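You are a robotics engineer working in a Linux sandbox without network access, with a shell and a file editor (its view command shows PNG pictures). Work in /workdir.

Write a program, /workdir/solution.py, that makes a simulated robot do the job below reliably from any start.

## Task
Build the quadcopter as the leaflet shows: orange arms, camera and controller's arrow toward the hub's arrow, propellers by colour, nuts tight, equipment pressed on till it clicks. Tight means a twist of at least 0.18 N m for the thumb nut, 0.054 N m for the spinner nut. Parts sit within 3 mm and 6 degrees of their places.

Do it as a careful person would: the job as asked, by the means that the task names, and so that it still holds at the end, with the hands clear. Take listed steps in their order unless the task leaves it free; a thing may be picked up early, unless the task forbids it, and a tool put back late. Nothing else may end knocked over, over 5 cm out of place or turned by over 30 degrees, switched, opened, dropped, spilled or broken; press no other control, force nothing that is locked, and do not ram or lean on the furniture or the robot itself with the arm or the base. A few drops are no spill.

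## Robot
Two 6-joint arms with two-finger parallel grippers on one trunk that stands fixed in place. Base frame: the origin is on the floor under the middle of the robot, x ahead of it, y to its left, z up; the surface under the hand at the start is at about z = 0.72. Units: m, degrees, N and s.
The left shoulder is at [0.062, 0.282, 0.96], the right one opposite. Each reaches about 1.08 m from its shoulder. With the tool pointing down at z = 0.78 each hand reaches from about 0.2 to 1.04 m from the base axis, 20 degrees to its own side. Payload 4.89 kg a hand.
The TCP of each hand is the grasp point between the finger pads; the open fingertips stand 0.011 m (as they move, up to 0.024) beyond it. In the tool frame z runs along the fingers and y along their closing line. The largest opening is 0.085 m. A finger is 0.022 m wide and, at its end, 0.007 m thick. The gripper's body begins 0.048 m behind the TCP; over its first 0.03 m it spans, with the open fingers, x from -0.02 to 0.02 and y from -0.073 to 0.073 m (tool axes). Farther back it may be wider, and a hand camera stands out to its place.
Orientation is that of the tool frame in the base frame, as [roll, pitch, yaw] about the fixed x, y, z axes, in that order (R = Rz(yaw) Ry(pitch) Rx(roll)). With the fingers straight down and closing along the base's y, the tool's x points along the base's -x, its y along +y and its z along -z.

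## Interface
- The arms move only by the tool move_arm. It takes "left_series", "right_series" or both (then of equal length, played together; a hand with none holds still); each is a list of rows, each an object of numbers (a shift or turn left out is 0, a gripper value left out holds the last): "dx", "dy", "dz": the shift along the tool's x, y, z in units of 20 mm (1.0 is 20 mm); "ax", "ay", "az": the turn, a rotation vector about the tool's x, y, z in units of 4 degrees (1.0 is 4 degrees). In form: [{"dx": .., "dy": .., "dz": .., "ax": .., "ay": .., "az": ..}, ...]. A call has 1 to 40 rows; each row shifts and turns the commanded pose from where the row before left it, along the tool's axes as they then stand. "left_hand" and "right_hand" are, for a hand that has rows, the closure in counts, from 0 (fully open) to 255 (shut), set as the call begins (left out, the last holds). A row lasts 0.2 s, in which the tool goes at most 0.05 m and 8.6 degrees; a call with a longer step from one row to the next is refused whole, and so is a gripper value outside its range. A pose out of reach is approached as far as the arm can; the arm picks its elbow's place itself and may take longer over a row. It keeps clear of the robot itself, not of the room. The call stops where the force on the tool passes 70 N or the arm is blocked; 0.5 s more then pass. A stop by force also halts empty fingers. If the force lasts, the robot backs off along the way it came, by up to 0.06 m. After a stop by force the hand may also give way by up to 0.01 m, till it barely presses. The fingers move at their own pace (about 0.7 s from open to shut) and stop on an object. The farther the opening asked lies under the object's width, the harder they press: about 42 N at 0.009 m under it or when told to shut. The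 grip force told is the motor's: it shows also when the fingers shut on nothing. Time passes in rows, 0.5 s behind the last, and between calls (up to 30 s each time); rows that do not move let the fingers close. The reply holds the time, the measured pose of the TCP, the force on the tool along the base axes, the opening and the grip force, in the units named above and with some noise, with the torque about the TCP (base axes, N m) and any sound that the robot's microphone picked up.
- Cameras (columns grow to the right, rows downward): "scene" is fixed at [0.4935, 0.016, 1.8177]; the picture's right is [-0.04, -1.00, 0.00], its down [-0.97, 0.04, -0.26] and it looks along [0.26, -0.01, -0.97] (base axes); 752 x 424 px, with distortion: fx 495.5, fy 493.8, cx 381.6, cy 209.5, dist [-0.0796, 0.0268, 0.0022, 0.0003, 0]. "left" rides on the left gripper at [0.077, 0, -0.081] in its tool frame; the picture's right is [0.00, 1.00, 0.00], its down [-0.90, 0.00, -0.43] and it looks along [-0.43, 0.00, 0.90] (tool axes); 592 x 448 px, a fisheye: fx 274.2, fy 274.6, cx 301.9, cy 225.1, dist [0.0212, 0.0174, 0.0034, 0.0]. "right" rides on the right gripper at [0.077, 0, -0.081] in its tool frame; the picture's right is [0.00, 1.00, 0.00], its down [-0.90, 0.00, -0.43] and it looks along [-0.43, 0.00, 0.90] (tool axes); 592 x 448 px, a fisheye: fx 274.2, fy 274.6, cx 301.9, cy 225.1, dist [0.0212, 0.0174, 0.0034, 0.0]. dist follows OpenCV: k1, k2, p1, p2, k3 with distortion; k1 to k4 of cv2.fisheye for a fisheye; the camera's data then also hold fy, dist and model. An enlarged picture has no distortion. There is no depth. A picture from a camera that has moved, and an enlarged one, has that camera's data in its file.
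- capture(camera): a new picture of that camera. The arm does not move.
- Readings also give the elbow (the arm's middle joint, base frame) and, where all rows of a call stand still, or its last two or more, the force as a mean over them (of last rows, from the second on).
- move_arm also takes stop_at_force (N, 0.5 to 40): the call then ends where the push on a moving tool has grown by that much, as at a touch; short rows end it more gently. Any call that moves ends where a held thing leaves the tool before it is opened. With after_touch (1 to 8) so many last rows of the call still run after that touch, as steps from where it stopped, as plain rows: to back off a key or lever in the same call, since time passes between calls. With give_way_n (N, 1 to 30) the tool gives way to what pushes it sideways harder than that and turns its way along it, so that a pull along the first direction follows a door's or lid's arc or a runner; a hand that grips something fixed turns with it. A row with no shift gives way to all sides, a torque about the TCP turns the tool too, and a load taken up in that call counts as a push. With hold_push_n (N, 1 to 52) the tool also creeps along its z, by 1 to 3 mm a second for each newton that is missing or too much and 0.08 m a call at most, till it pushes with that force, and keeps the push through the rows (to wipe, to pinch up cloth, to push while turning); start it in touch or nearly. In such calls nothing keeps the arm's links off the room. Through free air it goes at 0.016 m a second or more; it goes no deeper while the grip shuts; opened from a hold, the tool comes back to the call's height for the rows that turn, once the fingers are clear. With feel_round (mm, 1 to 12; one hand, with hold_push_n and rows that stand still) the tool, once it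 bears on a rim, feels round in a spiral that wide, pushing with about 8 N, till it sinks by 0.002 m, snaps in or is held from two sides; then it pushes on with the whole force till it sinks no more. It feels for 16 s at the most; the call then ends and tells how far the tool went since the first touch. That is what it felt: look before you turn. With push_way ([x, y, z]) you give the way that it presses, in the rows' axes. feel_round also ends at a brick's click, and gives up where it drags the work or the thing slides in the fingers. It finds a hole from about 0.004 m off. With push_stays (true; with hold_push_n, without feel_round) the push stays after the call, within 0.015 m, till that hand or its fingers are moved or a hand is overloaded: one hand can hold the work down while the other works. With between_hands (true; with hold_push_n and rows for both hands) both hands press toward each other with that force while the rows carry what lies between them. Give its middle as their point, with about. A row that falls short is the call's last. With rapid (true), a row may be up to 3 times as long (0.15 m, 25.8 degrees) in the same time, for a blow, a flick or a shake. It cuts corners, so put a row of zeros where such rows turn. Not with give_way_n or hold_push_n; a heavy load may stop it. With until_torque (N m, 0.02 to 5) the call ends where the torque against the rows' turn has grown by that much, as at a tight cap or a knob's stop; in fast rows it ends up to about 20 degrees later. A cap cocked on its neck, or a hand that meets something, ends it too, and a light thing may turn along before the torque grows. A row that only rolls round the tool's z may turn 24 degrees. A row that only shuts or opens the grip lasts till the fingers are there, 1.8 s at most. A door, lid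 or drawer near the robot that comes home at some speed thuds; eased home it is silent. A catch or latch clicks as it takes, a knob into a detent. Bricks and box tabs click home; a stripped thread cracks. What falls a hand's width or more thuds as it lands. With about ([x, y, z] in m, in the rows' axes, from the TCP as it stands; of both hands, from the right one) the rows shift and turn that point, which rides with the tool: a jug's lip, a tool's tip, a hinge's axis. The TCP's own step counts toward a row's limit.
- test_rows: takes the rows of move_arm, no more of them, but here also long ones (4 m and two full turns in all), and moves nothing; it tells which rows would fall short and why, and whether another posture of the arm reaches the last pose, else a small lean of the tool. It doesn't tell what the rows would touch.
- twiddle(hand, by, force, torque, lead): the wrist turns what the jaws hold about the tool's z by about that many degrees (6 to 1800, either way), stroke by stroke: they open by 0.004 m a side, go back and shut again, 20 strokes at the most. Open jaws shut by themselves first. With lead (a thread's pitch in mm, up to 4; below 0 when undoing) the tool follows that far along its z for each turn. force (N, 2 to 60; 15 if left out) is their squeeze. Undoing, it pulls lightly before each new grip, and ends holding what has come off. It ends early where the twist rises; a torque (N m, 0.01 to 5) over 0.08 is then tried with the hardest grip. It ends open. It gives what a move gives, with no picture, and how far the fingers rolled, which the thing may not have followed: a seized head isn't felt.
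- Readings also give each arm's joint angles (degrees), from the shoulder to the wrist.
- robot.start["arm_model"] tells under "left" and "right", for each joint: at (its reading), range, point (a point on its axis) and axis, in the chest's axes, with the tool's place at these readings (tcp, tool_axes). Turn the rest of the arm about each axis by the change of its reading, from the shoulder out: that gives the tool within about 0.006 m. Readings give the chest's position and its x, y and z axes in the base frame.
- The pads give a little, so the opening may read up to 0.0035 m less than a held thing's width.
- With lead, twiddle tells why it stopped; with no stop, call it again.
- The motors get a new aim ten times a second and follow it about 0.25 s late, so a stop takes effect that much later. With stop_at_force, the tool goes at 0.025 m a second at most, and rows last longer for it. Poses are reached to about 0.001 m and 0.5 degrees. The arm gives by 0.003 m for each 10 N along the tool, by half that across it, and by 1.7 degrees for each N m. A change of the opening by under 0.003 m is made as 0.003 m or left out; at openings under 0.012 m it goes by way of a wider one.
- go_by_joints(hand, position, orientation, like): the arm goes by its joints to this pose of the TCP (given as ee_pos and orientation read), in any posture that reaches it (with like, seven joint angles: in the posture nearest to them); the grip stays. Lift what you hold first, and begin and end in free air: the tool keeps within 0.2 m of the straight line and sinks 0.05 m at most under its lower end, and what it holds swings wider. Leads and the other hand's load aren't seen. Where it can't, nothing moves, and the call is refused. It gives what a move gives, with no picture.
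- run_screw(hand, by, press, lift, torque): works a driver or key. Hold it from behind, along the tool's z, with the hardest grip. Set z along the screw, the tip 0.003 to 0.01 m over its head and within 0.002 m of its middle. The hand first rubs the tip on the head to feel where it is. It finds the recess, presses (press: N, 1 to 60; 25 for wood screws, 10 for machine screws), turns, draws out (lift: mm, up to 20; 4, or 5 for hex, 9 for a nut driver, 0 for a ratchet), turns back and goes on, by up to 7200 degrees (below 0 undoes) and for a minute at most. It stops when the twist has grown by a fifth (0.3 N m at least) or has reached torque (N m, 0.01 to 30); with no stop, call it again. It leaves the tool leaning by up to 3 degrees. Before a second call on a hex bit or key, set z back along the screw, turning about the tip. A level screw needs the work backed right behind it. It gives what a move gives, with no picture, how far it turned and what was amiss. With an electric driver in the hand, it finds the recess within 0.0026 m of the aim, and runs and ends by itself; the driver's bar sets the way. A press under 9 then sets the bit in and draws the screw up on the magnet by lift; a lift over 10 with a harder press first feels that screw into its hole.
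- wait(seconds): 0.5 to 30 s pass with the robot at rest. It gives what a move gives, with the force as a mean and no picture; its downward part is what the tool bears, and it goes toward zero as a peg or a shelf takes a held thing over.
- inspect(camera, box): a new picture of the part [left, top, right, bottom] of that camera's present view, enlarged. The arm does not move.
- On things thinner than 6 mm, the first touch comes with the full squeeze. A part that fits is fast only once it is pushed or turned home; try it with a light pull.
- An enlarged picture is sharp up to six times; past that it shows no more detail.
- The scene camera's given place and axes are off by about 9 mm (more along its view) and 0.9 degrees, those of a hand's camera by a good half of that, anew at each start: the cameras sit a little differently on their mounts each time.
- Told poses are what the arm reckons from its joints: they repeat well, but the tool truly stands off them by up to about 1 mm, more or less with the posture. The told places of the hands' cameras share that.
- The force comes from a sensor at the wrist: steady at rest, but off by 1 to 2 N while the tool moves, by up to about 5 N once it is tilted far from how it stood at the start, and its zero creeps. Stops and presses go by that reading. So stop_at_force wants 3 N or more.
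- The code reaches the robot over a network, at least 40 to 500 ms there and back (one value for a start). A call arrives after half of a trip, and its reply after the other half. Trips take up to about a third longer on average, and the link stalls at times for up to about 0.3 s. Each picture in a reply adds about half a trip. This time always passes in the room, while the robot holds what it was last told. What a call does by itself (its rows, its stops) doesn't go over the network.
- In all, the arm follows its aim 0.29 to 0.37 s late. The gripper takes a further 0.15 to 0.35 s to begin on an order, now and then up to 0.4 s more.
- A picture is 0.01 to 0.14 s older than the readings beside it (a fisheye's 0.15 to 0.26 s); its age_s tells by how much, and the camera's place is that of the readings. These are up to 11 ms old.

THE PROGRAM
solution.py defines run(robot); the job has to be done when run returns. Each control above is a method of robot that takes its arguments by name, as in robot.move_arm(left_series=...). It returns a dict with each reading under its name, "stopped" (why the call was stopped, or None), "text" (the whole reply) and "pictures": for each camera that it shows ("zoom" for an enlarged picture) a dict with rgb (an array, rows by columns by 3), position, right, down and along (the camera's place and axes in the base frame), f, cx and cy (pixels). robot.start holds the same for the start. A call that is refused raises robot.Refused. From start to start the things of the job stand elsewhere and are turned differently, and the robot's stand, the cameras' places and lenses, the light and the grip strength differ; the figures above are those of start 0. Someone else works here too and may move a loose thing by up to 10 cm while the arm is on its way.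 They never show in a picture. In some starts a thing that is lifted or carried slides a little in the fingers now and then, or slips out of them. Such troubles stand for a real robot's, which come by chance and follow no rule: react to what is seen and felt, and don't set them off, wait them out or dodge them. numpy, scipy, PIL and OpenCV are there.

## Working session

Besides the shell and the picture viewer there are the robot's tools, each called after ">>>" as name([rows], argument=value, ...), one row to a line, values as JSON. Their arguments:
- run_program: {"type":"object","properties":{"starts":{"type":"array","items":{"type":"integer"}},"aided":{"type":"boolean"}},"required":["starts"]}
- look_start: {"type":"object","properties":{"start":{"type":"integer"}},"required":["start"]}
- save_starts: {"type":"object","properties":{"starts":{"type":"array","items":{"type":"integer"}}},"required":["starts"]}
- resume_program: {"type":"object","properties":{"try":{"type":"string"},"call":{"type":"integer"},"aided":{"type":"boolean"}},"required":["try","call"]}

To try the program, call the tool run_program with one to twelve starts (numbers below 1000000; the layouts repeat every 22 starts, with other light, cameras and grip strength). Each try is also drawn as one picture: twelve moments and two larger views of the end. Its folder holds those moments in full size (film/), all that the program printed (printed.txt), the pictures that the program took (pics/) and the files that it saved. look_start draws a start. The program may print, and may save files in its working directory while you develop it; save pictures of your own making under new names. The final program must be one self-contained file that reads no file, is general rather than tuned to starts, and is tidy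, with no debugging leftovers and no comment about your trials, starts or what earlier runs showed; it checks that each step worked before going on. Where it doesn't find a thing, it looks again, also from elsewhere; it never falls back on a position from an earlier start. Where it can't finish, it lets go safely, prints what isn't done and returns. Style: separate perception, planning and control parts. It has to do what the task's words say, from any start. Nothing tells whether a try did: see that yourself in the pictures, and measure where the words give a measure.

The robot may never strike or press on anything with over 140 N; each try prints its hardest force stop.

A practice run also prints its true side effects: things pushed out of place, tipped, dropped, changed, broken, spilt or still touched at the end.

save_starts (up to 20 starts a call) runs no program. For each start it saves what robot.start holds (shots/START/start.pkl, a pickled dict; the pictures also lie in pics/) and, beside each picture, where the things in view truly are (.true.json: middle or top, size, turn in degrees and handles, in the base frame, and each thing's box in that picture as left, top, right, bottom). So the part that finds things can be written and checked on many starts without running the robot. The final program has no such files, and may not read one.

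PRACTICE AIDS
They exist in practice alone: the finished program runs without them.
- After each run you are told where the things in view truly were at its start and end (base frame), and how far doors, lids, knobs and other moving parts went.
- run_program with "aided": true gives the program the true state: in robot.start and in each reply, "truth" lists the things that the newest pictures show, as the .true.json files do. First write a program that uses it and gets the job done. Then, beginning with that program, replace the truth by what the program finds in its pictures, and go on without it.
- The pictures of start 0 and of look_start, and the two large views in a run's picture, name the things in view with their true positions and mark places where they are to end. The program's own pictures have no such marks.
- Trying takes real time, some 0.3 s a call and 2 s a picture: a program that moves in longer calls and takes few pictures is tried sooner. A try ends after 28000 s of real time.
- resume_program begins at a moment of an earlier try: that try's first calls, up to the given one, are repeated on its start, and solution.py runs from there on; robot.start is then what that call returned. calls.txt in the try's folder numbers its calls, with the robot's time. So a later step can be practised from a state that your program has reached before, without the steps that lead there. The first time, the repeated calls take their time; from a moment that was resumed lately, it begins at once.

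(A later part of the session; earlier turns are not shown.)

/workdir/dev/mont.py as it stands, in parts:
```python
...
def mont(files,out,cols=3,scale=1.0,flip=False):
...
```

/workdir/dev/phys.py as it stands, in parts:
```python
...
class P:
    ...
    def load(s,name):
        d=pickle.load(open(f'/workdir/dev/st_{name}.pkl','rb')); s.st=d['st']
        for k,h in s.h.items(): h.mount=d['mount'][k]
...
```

```bash
cd /workdir; cat dev/core.py dev/phys.py dev/fit2.py; sed -n 1,79p dev/fitdims.py; cat solution.py; cat dev/mont.py
```

```text
import glob,os,pickle,sys,json,time
for _f in sorted(glob.glob('/workdir/src/*.py')):
    exec(compile(open(_f).read(),_f,'exec'))
sys.path.insert(0,'/workdir/dev')
from mont import mont
np.set_printoptions(suppress=True,precision=3,linewidth=200)
def told(pic):
    R=np.stack([pic['right'],pic['down'],pic['along']],1); u,_,v=np.linalg.svd(R)
    return pose(u@v,pic['position'])
def draw(view,shape,T,others=(),im=None,col=(0,0,255),sp=3):
    im=view.rgb[:,:,::-1].copy() if im is None else im
    o=Outline(view,shape,T,others,sp)
    for u in o.pixels: 
        x,y=np.round(u).astype(int); im[y,x]=col
    return im
from core import *
SH=dict(hub=hub_shape(),orange=arm_shape('orange'),black=arm_shape('dark'),deck=deck_shape(),thumb=thumb_nut_shape(),camera=camera_shape(),battery=battery_shape(),
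        controller=controller_shape(),canopy=canopy_shape(),mast=mast_shape(),white=propeller_shape('white',.3),green=propeller_shape('green',-.3),spinner=spinner_shape())
def grip(x,z,b,w,y=0,tilt=0): return shift(x*MM,y*MM,z*MM)@turn(Z,b+180)@DOWN@turn(Y,tilt)@shift(0,0,-tip_reach(w*MM))
class P:
    def __init__(s,robot):
        if len(robot.start.get('pictures') or {})<3:
            robot.start={**pickle.load(open('/workdir/shots/6/start.pkl','rb')),**{k:v for k,v in robot.move_arm(left_series=[{}]).items() if k!='pictures'}}
        s.r=robot; s.h={k:Hand(robot,k) for k in SIDES}; s.n=0
    def save(s,name):
        pickle.dump(dict(st=s.st,mount={k:h.mount for k,h in s.h.items()}),open(f'/workdir/dev/st_{name}.pkl','wb')); print('SAVED',name,'call',s.r._n)
    def load(s,name):
        d=pickle.load(open(f'/workdir/dev/st_{name}.pkl','rb')); s.st=d['st']
        for k,h in s.h.items(): h.mount=d['mount'][k]
    def travel(s,h,goal,z=0.87,opening=None):
        a=h.pose.copy(); b=goal.copy(); a[2,3]=max(a[2,3],z); b[2,3]=max(b[2,3],z)
        q0=h.linkage.solve(a)[0][0]; q1,sp,_=h.linkage.solve(b); q1=q1[0]
        if sp[0]<0: print('UNREACH',q1,sp)
        y0=bearing(a[:3,1]); d=wrap(bearing(b[:3,1])-y0); best=None
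        for dd in (d,d-360,d+360):
            n=max(2,int(abs(dd)/20)+1); A=pose(turn(Z,-y0)[:3,:3]@a[:3,:3],a[:3,3]); B=pose(turn(Z,-y0-dd)[:3,:3]@b[:3,:3],b[:3,3])
            path=[between(A,B,k/n) for k in range(n+1)]; path=[pose(turn(Z,y0+dd*k/n)[:3,:3]@T[:3,:3],T[:3,3]) for k,T in enumerate(path)]
            q=h.linkage.solve(path)[0]
            if abs(np.diff(q[:,5])).max()<90: best=path; break
        h.move(*best,goal,opening=opening)
        if h.stopped: print('STOP',h.stopped)
    def dump(s,name,v,items,others=()):
        im=None
        for sh,T in items: im=draw(v,sh,T,[o for o in list(items)+list(others) if o[1] is not T],im=im)
        s.n+=1; cv2.imwrite(f'd{s.n:02d}_{name}.png',im if im is not None else v.rgb[:,:,::-1])
    def locate(s,h,k,T,R=0.008,A=6):
        sh=SH[k]; v=h.look_at(carry(T,sh.points),10); c=carry(T,sh.middle); g=np.linspace(-R,R,17)
        T=hunt([v],sh,T,[shift(x,y,0)@about(c,turn(Z,a))@T for x in g for y in g for a in np.linspace(-A,A,5)])[0]
        T=refine([v],sh,T,(3e-3,3e-3,5e-4,.5,.5,3)); print(' locate',k,T[:3,3],bearing(T[:3,0]),'q',round(agreement([v],sh,T),2)); s.dump('loc_'+k,v,[(sh,T)]); return T
    def pick(s,h,k,T,G,w):
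        s.travel(h,T@G@shift(0,0,-0.07),opening=w*MM+0.016); T=s.locate(h,k,T)
        h.move(T@G@shift(0,0,-0.03),rest=0); h.move(T@G,step=0.005,stop_at_force=6)
        if h.stopped: print('STOP',h.stopped)
        h.set_fingers(0); print(' grip',k,h.opening,'err',(inverse(T@G)@h.pose)[:3,3]*1000,h.force)
        I=inverse(h.pose)@T; h.move(shift(0,0,0.03)@h.pose,step=0.01); return I
    def bodies(s,H): return [(SH[k],H@S) for k,S in s.st['built']]
    def assembly(s):
        return Shape([so.moved(S) for k,S in s.st['built'] for so in SH[k].solids])
    def align(s,h,k,I,slot,gap,pts=None,rnd=False):
        A=s.assembly(); sh=SH[k]; H=s.st['H']
        s.travel(h,shift(0,0,gap)@H@slot@inverse(I),z=h.pose[2,3] if length(h.pose[:2,3]-(H@slot@inverse(I))[:2,3])<0.01 else 0.88)
        v=h.look_at(np.vstack([carry(h.pose@I,sh.points if pts is None else pts),carry(H@slot,sh.points if pts is None else pts)]),20)
        g=np.linspace(-3e-3,3e-3,13); T=h.pose@I
        T=hunt([v],sh,T,[h.pose@shift(x,y,0)@I for x in g for y in g/2],[(A,H)])[0]
        T=refine([v],sh,T,(2e-3,1e-3,3e-4,1,1,1),[(A,H)],frame=h.pose)
        H2=hunt([v],A,H,[shift(x,y,0)@H for x in g for y in g],[(sh,T)])[0]
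        H2=refine([v],A,H2,(2e-3,2e-3,4e-4,.1,.1,2),[(sh,T)])
        I2=inverse(h.pose)@T; D=I2@inverse(I); E=inverse(H)@H2
        print(' align',k,'inhand',(I2[:3,3]-I[:3,3])*1000,rotation_vector(D),'q',round(agreement([v],sh,T,[(A,H2)]),2),'asm',E[:3,3]*1000,rotation_vector(E),'q',round(agreement([v],A,H2,[(sh,T)]),2))
        s.dump('al_'+k,v,[(sh,T),(A,H2)]); s.st['H']=H2; return I2
    def say(s,h,tag,ref=None):
        t=h.text; snd=[l[:90] for l in t.split('\n') if not l.startswith(('left','right','chest','time','stopped'))]
        print('  ',tag,'' if ref is None else (h.pose[:3,3]-ref[:3,3])*1000,'F',h.force,'T',h.torque,'w',h.opening,(h.stopped or '')[:70],snd)
    def insert(s,h,k,I,slot,gap,w,force=6,release=True):
        goal=s.st['H']@slot@inverse(I)
        h.move(shift(0,0,gap)@goal,step=0.005); s.say(h,'hover',goal)
        h.move(shift(0,0,-0.004)@goal,step=0.002,stop_at_force=force); s.say(h,'down',goal)
        if release: s.release(h,w); s.st['built'].append((k,slot))
        return goal
    def release(s,h,w):
        h.set_fingers(w*MM+0.012); h.move(shift(0,0,0.05)@h.pose,step=0.02,rest=0)
    def press(s,h,goal,top=36,step=0.001):
        for k in range(16):
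            h.play([dict(dz=step/0.02),{},{}]); s.say(h,'press',goal)
            if h.force[2]>top or 'snap' in h.text: break
    def align2(s,h,k,I,slot,gap,part,pts):
        """align to one built part (index), fitted by itself"""
        sh=SH[k]; H=s.st['H']; A=SH[s.st['built'][part][0]]; TA=H@s.st['built'][part][1]; rest=[b for i,b in enumerate(s.bodies(H)) if i!=part]
        s.travel(h,shift(0,0,gap)@TA@slot@inverse(I),z=0.88)
        v=h.look_at(np.vstack([carry(h.pose@I,pts),carry(TA@slot,pts)]),10)
        g=np.linspace(-3e-3,3e-3,13); T=h.pose@I
        T=hunt([v],sh,T,[h.pose@shift(x,y,0)@I for x in g for y in g/2],[(A,TA)])[0]
        T=refine([v],sh,T,(2e-3,1e-3,3e-4,1,1,1),[(A,TA)],frame=h.pose)
        T2=hunt([v],A,TA,[shift(x,y,0)@TA for x in g*1.5 for y in g*1.5],[(sh,T)]+rest)[0]
        T2=refine([v],A,T2,(2e-3,2e-3,4e-4,.1,.1,1),[(sh,T)]+rest)
        I2=inverse(h.pose)@T; E=inverse(TA)@T2
        print(' align',k,'inhand',(I2[:3,3]-I[:3,3])*1000,rotation_vector(I2@inverse(I)),'q',round(agreement([v],sh,T,[(A,T2)]),2),'arm',E[:3,3]*1000,rotation_vector(E),'q',round(agreement([v],A,T2,[(sh,T)]+rest),2))
        s.dump('al_'+k,v,[(sh,T),(A,T2)],rest); s.st['built'][part]=(s.st['built'][part][0],inverse(H)@T2); return I2,inverse(H)@T2@slot
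    def lying(s,h,k,c,tilt,yaws=(0,60)):
        sh=SH[k]; vs=[]
        for yaw in yaws:
            Rm=turn(Z,yaw)@turn(Y,-25)@DOWN; s.travel(h,shift(c)@Rm@shift(0,0,-0.10),z=0.85); vs.append(h.look_at(np.array(c)+sh.radius*1.3*np.vstack([np.eye(3),-np.eye(3)])))
        best=[]; g=np.linspace(-.005,.005,9)
        for a in range(0,360,20):
            T=turn(Z,a)@turn(Y,tilt); T=shift(c[0],c[1],0.72-carry(T,sh.points)[:,2].min())@shift(*-carry(T,sh.middle)[:2],0)@T
            T=hunt(vs,sh,T,[shift(x,y,0)@T for x in g for y in g])[0]; T=refine(vs,sh,T,(3e-3,3e-3,3e-4,.3,.3,15),reaches=(16,8,4)); best.append((agreement(vs,sh,T),T))
        best.sort(key=lambda b:-b[0]); print([(round(q,2),round(bearing(T[:3,2]))) for q,T in best[:8]]); T=best[0][1]
        for v in vs: s.dump('ly',v,[(sh,T)])
        pickle.dump((vs,T),open(f'lying_{k}_{s.n}.pkl','wb')); return T
    def regrip(s,h,k,T,G,w,Tn,spot):
        s.travel(h,T@G@shift(0,0,-0.05),opening=w*MM+0.016,z=0.9); h.move(T@G,step=0.005,stop_at_force=5); s.say(h,'at',T@G); h.set_fingers(0); s.say(h,'grip',T@G)
        I=inverse(h.pose)@T; h.move(shift(0,0,0.03)@h.pose,step=0.01)
        c=[shift(*spot,0)@turn(Z,a)@Tn for a in range(0,360,15)]; q,sp,links=h.linkage.solve([C@inverse(I) for C in c])
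        sc=np.minimum(sp/10,(links[:,:,2].min(1)-0.72-0.06)*100); C=c[sc.argmax()]; print('put',sc.max(),q[sc.argmax()]); g=C@inverse(I)
        s.travel(h,shift(0,0,0.015)@g,z=0.9); v=h.look_at(carry(h.pose@I,SH[k].points),10); s.dump('held',v,[(SH[k],h.pose@I)])
        h.move(shift(0,0,-0.003)@g,step=0.002,stop_at_force=3); s.say(h,'put',g); h.set_fingers(w*MM+0.016); h.move(shift(0,0,0.002)@h.pose@shift(0,0,-0.04),step=0.01)
        v=h.look_at(carry(C,SH[k].points),10); s.dump('put',v,[(SH[k],C)]); return C
from fitdims import *
def score(view,shape,T):
    o=Outline(view,shape,T); o.search(3); m,w=o.match(np.zeros(len(o)),1.0); return w.sum()/o.weight.sum()
def calibrate(log,T0):
    out={}
    for h in ('left','right'):
        pairs=[]
        for l in log:
            if l['tag']!='hub' or l['hand']!=h: continue
            C=pose(l['pose'][1],l['pose'][0])@CAMT; v=View(l['pic'],C); sh=hub(HUB)
            c=[fit1(v,sh,shiftsearch(v,sh,shift(C[:3,2]*k)@T0,50),(8e-3,)*3+(0.02,)*3) for k in (-0.012,0,0.012)]
            pairs.append((C,inverse(C)@max(c,key=lambda T:score(v,sh,T))))
        x,T,r=handeye(pairs); out[h]=CAMT@nudge(x); print(h,x[:3]*1000,np.degrees(x[3:]),(T[:3,3]-T0[:3,3])*1000,r.std(0))
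    return out
if __name__=='__main__':
    cal={}
    for s in (7,6,2):
        log,T=load(s); t=T('hub'); cal[s]=calibrate(log,shift(*t['centre'][:2],0.72)@turn(Z,t['yaw']-90))
    pickle.dump(cal,open('cal.pkl','wb'))
from models import *
CAMT=pose(np.array([[0,1,0],[-0.9028,0,-0.4301],[-0.4301,0,0.9028]]).T,(0.077,0,-0.0813))
def shiftsearch(view,shape,T,R=40):
    o=Outline(view,shape,T,spacing=5)
    gx=cv2.Sobel(cv2.GaussianBlur(view.lab,(0,0),1.5),-1,1,0)/8; gy=cv2.Sobel(cv2.GaussianBlur(view.lab,(0,0),1.5),-1,0,1)/8
    g=np.arange(-R,R+1,2); S=np.stack(np.meshgrid(g,g),-1).reshape(-1,2)
    px=np.clip(np.round(o.pixels[None]+S[:,None]).astype(int),0,591)
    r=np.linalg.norm(gx[px[...,1],px[...,0]]*o.normal[None,:,0,None]+gy[px[...,1],px[...,0]]*o.normal[None,:,1,None],axis=2)
    s=(r/(r+4)*o.weight).sum(1); b=S[s.argmax()]
    c=carry(T,shape.middle); u=view.project(c)
    return shift(view.origin+view.rays(u+b)*length(c-view.origin)-c)@T
def fit1(view,shape,T,slack=(3e-3,)*3+(0.02,)*3):
    c=carry(T,shape.middle); x=np.zeros(6); pl=lambda x,k=0:(about(c,nudge(x))@T,None)
    for reach in (10,6,3):
        o=Outline(view,shape,pl(x)[0]); o.search(reach); x,_=settle([o],pl,np.array(slack),reach/2.5,x)
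    return pl(x)[0]
def load(s):
    D=pickle.load(open(f'/workdir/runs/007_start{s}/log.pkl','rb'))
    return D['log'],lambda n,k=0:[t for t in D['truth'] if n in t['name']][k]
def joint(model,d,groups,free,rounds=(10,6,4,3,3),per=(0.6e-3,)*3+(0.001,)*3,verbose=True):
    """groups: list of dict(views,T,slack); each view gets own small camera error"""
    d=dict(d); keys=[k for k in d if k in free] if free is not None else list(d)
    d0=dict(d)
    for reach in rounds:
        shape=model(d); dP=[(model({**d,k:d[k]+0.01}).points-shape.points)/0.01 for k in keys]
        n=len(keys)+sum(6+6*len(g['views']) for g in groups); rows=[]; at=len(keys); prior=np.zeros(n); x0=np.zeros(n)
        prior[:at]=1/1.5**2; x0[:at]=[d[k]-d0[k] for k in keys]
        for g in groups:
            ga=at; at+=6; prior[ga:ga+6]=1/np.square(g['slack']); x0[ga:ga+6]=g.setdefault('x',np.zeros(6)); T=g['T']; c=T[:3,3]
            for v in g['views']:
                if not hasattr(v,'x'): v.x=np.zeros(6)
                o=Outline(v,shape,T); o.search(reach); J=np.zeros((len(o),n)); loc=o.local.copy(); a0=o.across(T)
                for i in range(len(keys)):
                    e=shape.ends[o.edge]; o.local=loc+0.01*(dP[i][e[:,0]]*(1-o.share)+dP[i][e[:,1]]*o.share); J[:,i]=(o.across(T)-a0)/0.01
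                o.local=loc
                for i,e in enumerate(np.eye(6)):
                    J[:,ga+i]=(o.across(about(c,nudge(e*1e-5))@T)-a0)/1e-5
                    J[:,at+i]=(o.across(T,v.camera@nudge(e*1e-5))-a0)/1e-5
                prior[at:at+6]=1/np.square(per); x0[at:at+6]=v.x; rows.append((o,J,v,at)); at+=6
        x=np.zeros(n)
        for r in range(6):
            H=np.diag(prior); gr=prior*(x+x0); ms=[]
            for o,J,v,_ in rows:
                m,w=o.match(J@x,reach/2.5*(1.6-0.18*r)); w=w/4; H=H+J.T@(J*w[:,None]); gr=gr+J.T@(w*m); ms.append(abs(m[w>0.03]))
            x-=np.linalg.solve(H,gr)
        for i,k in enumerate(keys): d[k]+=x[i]
        at=len(keys)
        for g in groups:
            g['T']=about(g['T'][:3,3],nudge(x[at:at+6]))@g['T']; g['x']=g['x']+x[at:at+6]; at+=6
            for v in g['views']: v.camera=v.camera@nudge(x[at:at+6]); v.x=v.x+x[at:at+6]; at+=6
    sd=np.sqrt(np.diag(np.linalg.inv(H)))
    if verbose: print('med miss px',np.median(np.concatenate(ms)).round(2),', '.join(f"{k}={d[k]:.2f}"+('?' if sd[i]>0.3 else '') for i,k in enumerate(keys)))
    return d
def handeye(pairs,prior=True):
    """pairs: (told camera, T_obj_in_cam); solve correction and object pose"""
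    from scipy.optimize import least_squares
    T0=pairs[0][0]@pairs[0][1]
    def res(x):
        T=T0@nudge(x[6:]); r=[]
        for C,M in pairs:
            E=inverse(T)@C@nudge(x[:6])@M; r+=list(E[:3,3]*1000)+list(rotation_vector(E)*3)
        return np.array(r)
    s=least_squares(res,np.zeros(12),x_scale=1e-3); return s.x[:6],T0@nudge(s.x[6:]),res(s.x).reshape(-1,6)
if __name__=='__main__':
    d=HUB; groups=[]; meta=[]
    for s in (7,6,2):
        log,T=load(s); t=T('hub'); T0=shift(*t['centre'][:2],0.72)@turn(Z,t['yaw']-90)
        for l in log:
            if l['tag']!='hub': continue
            v=View(l['pic'],told(l['pic'])); T1=fit1(v,hub(d),shiftsearch(v,hub(d),T0))
            groups.append(dict(views=[v],T=T1,slack=(5e-3,)*3+(0.03,)*3)); meta.append((s,l,T0))
    d=joint(hub,d,groups,[k for k in d if k not in('top','a')],rounds=(12,8,6,4,3,3),per=(1e-6,)*6)
    mont([draw(g['views'][0],hub(d),g['T']) for g in groups[:6]],'/workdir/v/m.png',3)
    for s in (7,6,2):
        for h in ('left','right'):
            G=[(g,m) for g,m in zip(groups,meta) if m[0]==s and m[1]['hand']==h]
            for mode in ('cam','tcp'):
                pairs=[(told(m[1]['pic']) if mode=='cam' else pose(m[1]['pose'][1],m[1]['pose'][0])@CAMT,inverse(g['views'][0].camera)@g['T']) for g,m in G]
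                x,T,r=handeye(pairs); print(s,h,mode,x[:3]*1000,np.degrees(x[3:]),'obj',(T[:3,3]-G[0][1][2][:3,3])*1000,'rms',r.std(0))
import sys; sys.path.insert(0,'/workdir/dev')
from phys import *
def run(robot):
    p=P(robot); log=[]
    def keep(tag,h,r): log.append(dict(tag=tag,hand=h.side,pic=next(iter(r['pictures'].values())),pose=h.pose.copy(),opening=h.opening))
    hub=[t for t in robot.start['truth'] if 'hub' in t['name']][0]; c=np.array([*hub['centre'][:2],0.74])
    park=lambda h:shift(0.45,0.42 if h.side=='left' else -0.42,1.0)@DOWN
    p.travel(p.h['right'],park(p.h['right']))
    for h,s in ((p.h['left'],1),(p.h['right'],-1)):
        for x,y,t in ((0.50,.33,0),(0.74,.36,0),(0.82,.36,22),(0.76,.10,8),(0.52,.08,0)):
            h.move(shift(x,y*s,1.0)@turn(Y,-t)@DOWN); keep('survey',h,robot.capture(camera=h.side))
        for yaw,t in ((0,25),(-60,20),(-120,0),(0,-15),(120,0),(60,20)):
            for k in (1,0.75,0.5):
                C=shift(c)@turn(Z,yaw*k)@turn(Y,-t)@DOWN@pose(CAMERA_MOUNT[:3,:3])@shift(0,0,-0.21); G=C@inverse(CAMERA_MOUNT)
                if h.linkage.solve(G)[1][0]>0 and C[0,3]<0.87: break
            else: continue
            p.travel(h,G,z=0.8); px=h.lens.project(carry(inverse(h.camera),c)); r=95
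            keep('hub',h,robot.inspect(camera=h.side,box=[int(px[0]-r),int(px[1]-r),int(px[0]+r),int(px[1]+r)]))
        p.travel(h,park(h),z=0.95)
    pickle.dump(dict(log=log,truth=robot.start['truth'],start={k:v for k,v in robot.start.items()}),open('log.pkl','wb'))
import sys,cv2,numpy as np,glob,os
def mont(files,out,cols=3,scale=1.0,flip=False):
    ims=[cv2.imread(f) if isinstance(f,str) else f for f in files]
    H=max(i.shape[0] for i in ims);W=max(i.shape[1] for i in ims)
    o=[]
    for f,i in zip(files,ims):
        if flip: i=i[::-1,::-1]
        c=np.zeros((H,W,3),np.uint8); c[:i.shape[0],:i.shape[1]]=i
        if scale!=1: c=cv2.resize(c,None,fx=scale,fy=scale,interpolation=cv2.INTER_AREA)
        if isinstance(f,str): cv2.putText(c,os.path.basename(f)[:-4],(5,16),0,0.5,(0,255,255),1)
        o.append(c)
    while len(o)%cols: o.append(np.zeros_like(o[0]))
    cv2.imwrite(out,np.vstack([np.hstack(o[k:k+cols]) for k in range(0,len(o),cols)]))
if __name__=='__main__':
    run=glob.glob('/workdir/runs/%s_*'%sys.argv[1].zfill(3))[0]
    ids=[]
    for a in sys.argv[2].split(','):
        if '-' in a: x,y=a.split('-'); ids+=list(range(int(x),int(y)+1))
        else: ids.append(int(a))
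    files=[f for i in ids for f in sorted(glob.glob(f'{run}/pics/{i:03d}_*.png'))]
    mont(files,'/workdir/v/m.png',int(sys.argv[3]) if len(sys.argv)>3 else 3,float(sys.argv[4]) if len(sys.argv)>4 else 1,len(sys.argv)>5)
```

View /workdir/start0/pics/000_scene.png

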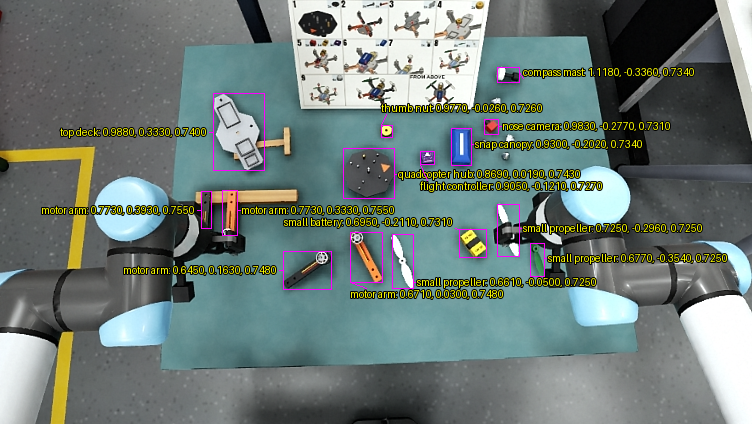

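```bash
cd /workdir; cat > dev/t1.py <<'E'
from core import *
for s in (0,1,5,8,9,10,11,12,13,15,18):
    D=pickle.load(open(f'/workdir/runs/016_start{s}/log.pkl','rb'))
    hub=[t for t in D['truth'] if 'hub' in t['name']][0]
    print(s,hub['centre'],[ (l['tag'][0],l['hand'][0]) for l in D['log']].count(('h','l')),[ (l['tag'][0],l['hand'][0]) for l in D['log']].count(('h','r')), [l['pose'][:3,3].round(2).tolist() for l in D['log'] if l['tag']=='survey' and l['hand']=='right'])
D=pickle.load(open(f'/workdir/runs/016_start5/log.pkl','rb'))
mont([l['pic']['rgb'][:,:,::-1] for l in D['log'] if l['tag']=='survey'],'/workdir/v/m.png',4,0.75)
print(D['start']['arm_model']['left']['range'],D['start']['arm_model']['left']['at'])
print(D['start'].keys()); print({k:v for k,v in D['start']['pictures']['scene'].items() if k!='rgb'})
E
cd dev; python t1.py; cat ../runs/016_start0/calls.txt | head -60; cat ../runs/016_start3/printed.txt | tail -20
```

```text
0 [0.869, 0.019, 0.743] 5 3 [[0.5, -0.33, 1.0], [0.74, -0.36, 1.0], [0.82, -0.36, 1.0], [0.77, -0.16, 1.0], [0.52, -0.08, 1.0]]
1 [0.879, -0.162, 0.743] 2 5 [[0.5, -0.33, 1.0], [0.74, -0.36, 1.0], [0.82, -0.36, 1.0], [0.76, -0.1, 1.0], [0.52, -0.08, 1.0]]
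5 [0.745, 0.022, 0.743] 6 6 [[0.5, -0.33, 1.0], [0.74, -0.36, 1.0], [0.82, -0.36, 1.0], [0.76, -0.1, 1.0], [0.52, -0.08, 1.0]]
8 [0.724, 0.126, 0.743] 6 5 [[0.5, -0.33, 1.0], [0.74, -0.36, 1.0], [0.82, -0.36, 1.0], [0.76, -0.1, 1.0], [0.52, -0.08, 1.0]]
9 [0.709, -0.125, 0.743] 5 6 [[0.5, -0.33, 1.0], [0.74, -0.36, 1.0], [0.82, -0.36, 1.0], [0.76, -0.1, 1.0], [0.52, -0.08, 1.0]]
10 [0.755, 0.069, 0.743] 6 5 [[0.5, -0.33, 1.0], [0.74, -0.36, 1.0], [0.82, -0.36, 1.0], [0.76, -0.1, 1.0], [0.52, -0.08, 1.0]]
11 [0.773, 0.046, 0.743] 6 5 [[0.5, -0.33, 1.0], [0.74, -0.36, 1.0], [0.82, -0.36, 1.0], [0.76, -0.1, 1.0], [0.52, -0.08, 1.0]]
12 [0.874, -0.12, 0.743] 2 5 [[0.5, -0.33, 1.0], [0.74, -0.36, 1.0], [0.82, -0.36, 1.0], [0.76, -0.1, 1.0], [0.52, -0.08, 1.0]]
13 [0.777, -0.073, 0.743] 5 6 [[0.5, -0.33, 1.0], [0.74, -0.36, 1.0], [0.82, -0.36, 1.0], [0.76, -0.1, 1.0], [0.52, -0.08, 1.0]]
15 [0.884, -0.154, 0.743] 2 5 [[0.5, -0.33, 1.0], [0.74, -0.36, 1.0], [0.82, -0.36, 1.0], [0.76, -0.1, 1.0], [0.52, -0.08, 1.0]]
18 [0.825, -0.125, 0.743] 3 6 [[0.5, -0.33, 1.0], [0.74, -0.36, 1.0], [0.82, -0.36, 1.0], [0.76, -0.1, 1.0], [0.52, -0.08, 1.0]]
[[-170.0, 170.0], [-95.0, 112.0], [0.0, 0.0], [2.0, 164.0], [-66.0, 273.0], [-170.0, 170.0], [-175.0, 175.0]] [9.49, 0.53, 0.0, 99.63, 100.13, 90.0, 9.46]
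dict_keys(['stopped', 'text', 'time', 'left_ee_pos', 'left_orientation', 'left_ft_force', 'left_ft_torque', 'left_width', 'left_grasp_force', 'left_joint angles', 'left_elbow', 'right_ee_pos', 'right_orientation', 'right_ft_force', 'right_ft_torque', 'right_width', 'right_grasp_force', 'right_joint angles', 'right_elbow', 'chest position', 'chest axes', 'truth', 'pictures', 'arm_model'])
{'position': array([ 0.342, -0.113,  1.831]), 'right': array([ 0.338, -0.941,  0.   ]), 'down': array([-0.904, -0.324, -0.278]), 'along': array([ 0.262,  0.094, -0.961]), 'f': 404.9, 'cx': 381.6, 'cy': 209.5, 'fy': 403.5, 'dist': array([-0.08 ,  0.027,  0.002,  0.   ,  0.   ]), 'model': 'radial', 'age_s': 0.088}
1 2.7 s move_arm
2 4.6 s move_arm
3 4.7 s capture
4 7.1 s move_arm
5 7.2 s capture
6 8.9 s move_arm
7 9.0 s capture
8 11.3 s move_arm
9 11.4 s capture
10 13.8 s move_arm
11 13.9 s capture
12 17.0 s move_arm
13 17.1 s inspect
14 20.3 s move_arm
15 20.4 s inspect
16 23.1 s move_arm
17 23.2 s inspect
18 29.6 s move_arm
19 29.7 s inspect
20 32.0 s move_arm
21 32.1 s inspect
22 33.8 s move_arm
23 35.5 s move_arm
24 35.6 s capture
25 37.9 s move_arm
26 38.0 s capture
27 39.8 s move_arm
28 39.9 s capture
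29 41.6 s move_arm
30 41.7 s capture
31 44.0 s move_arm
32 44.1 s capture
33 45.9 s move_arm
34 46.0 s inspect
35 47.1 s move_arm
36 47.2 s inspect
37 48.4 s move_arm
38 48.5 s inspect
39 49.5 s move_arm
Traceback (most recent call last):
  File "solution.py", line 18, in run
    keep('hub',h,robot.inspect(camera=h.side,box=[int(px[0]-r),int(px[1]-r),int(px[0]+r),int(px[1]+r)]))
                 ~~~~~~~~~~~~~^^^^^^^^^^^^^^^^^^^^^^^^^^^^^^^^^^^^^^^^^^^^^^^^^^^^^^^^^^^^^^^^^^^^^^^^^
Refused: -19 is not a number from 0 to 448
```

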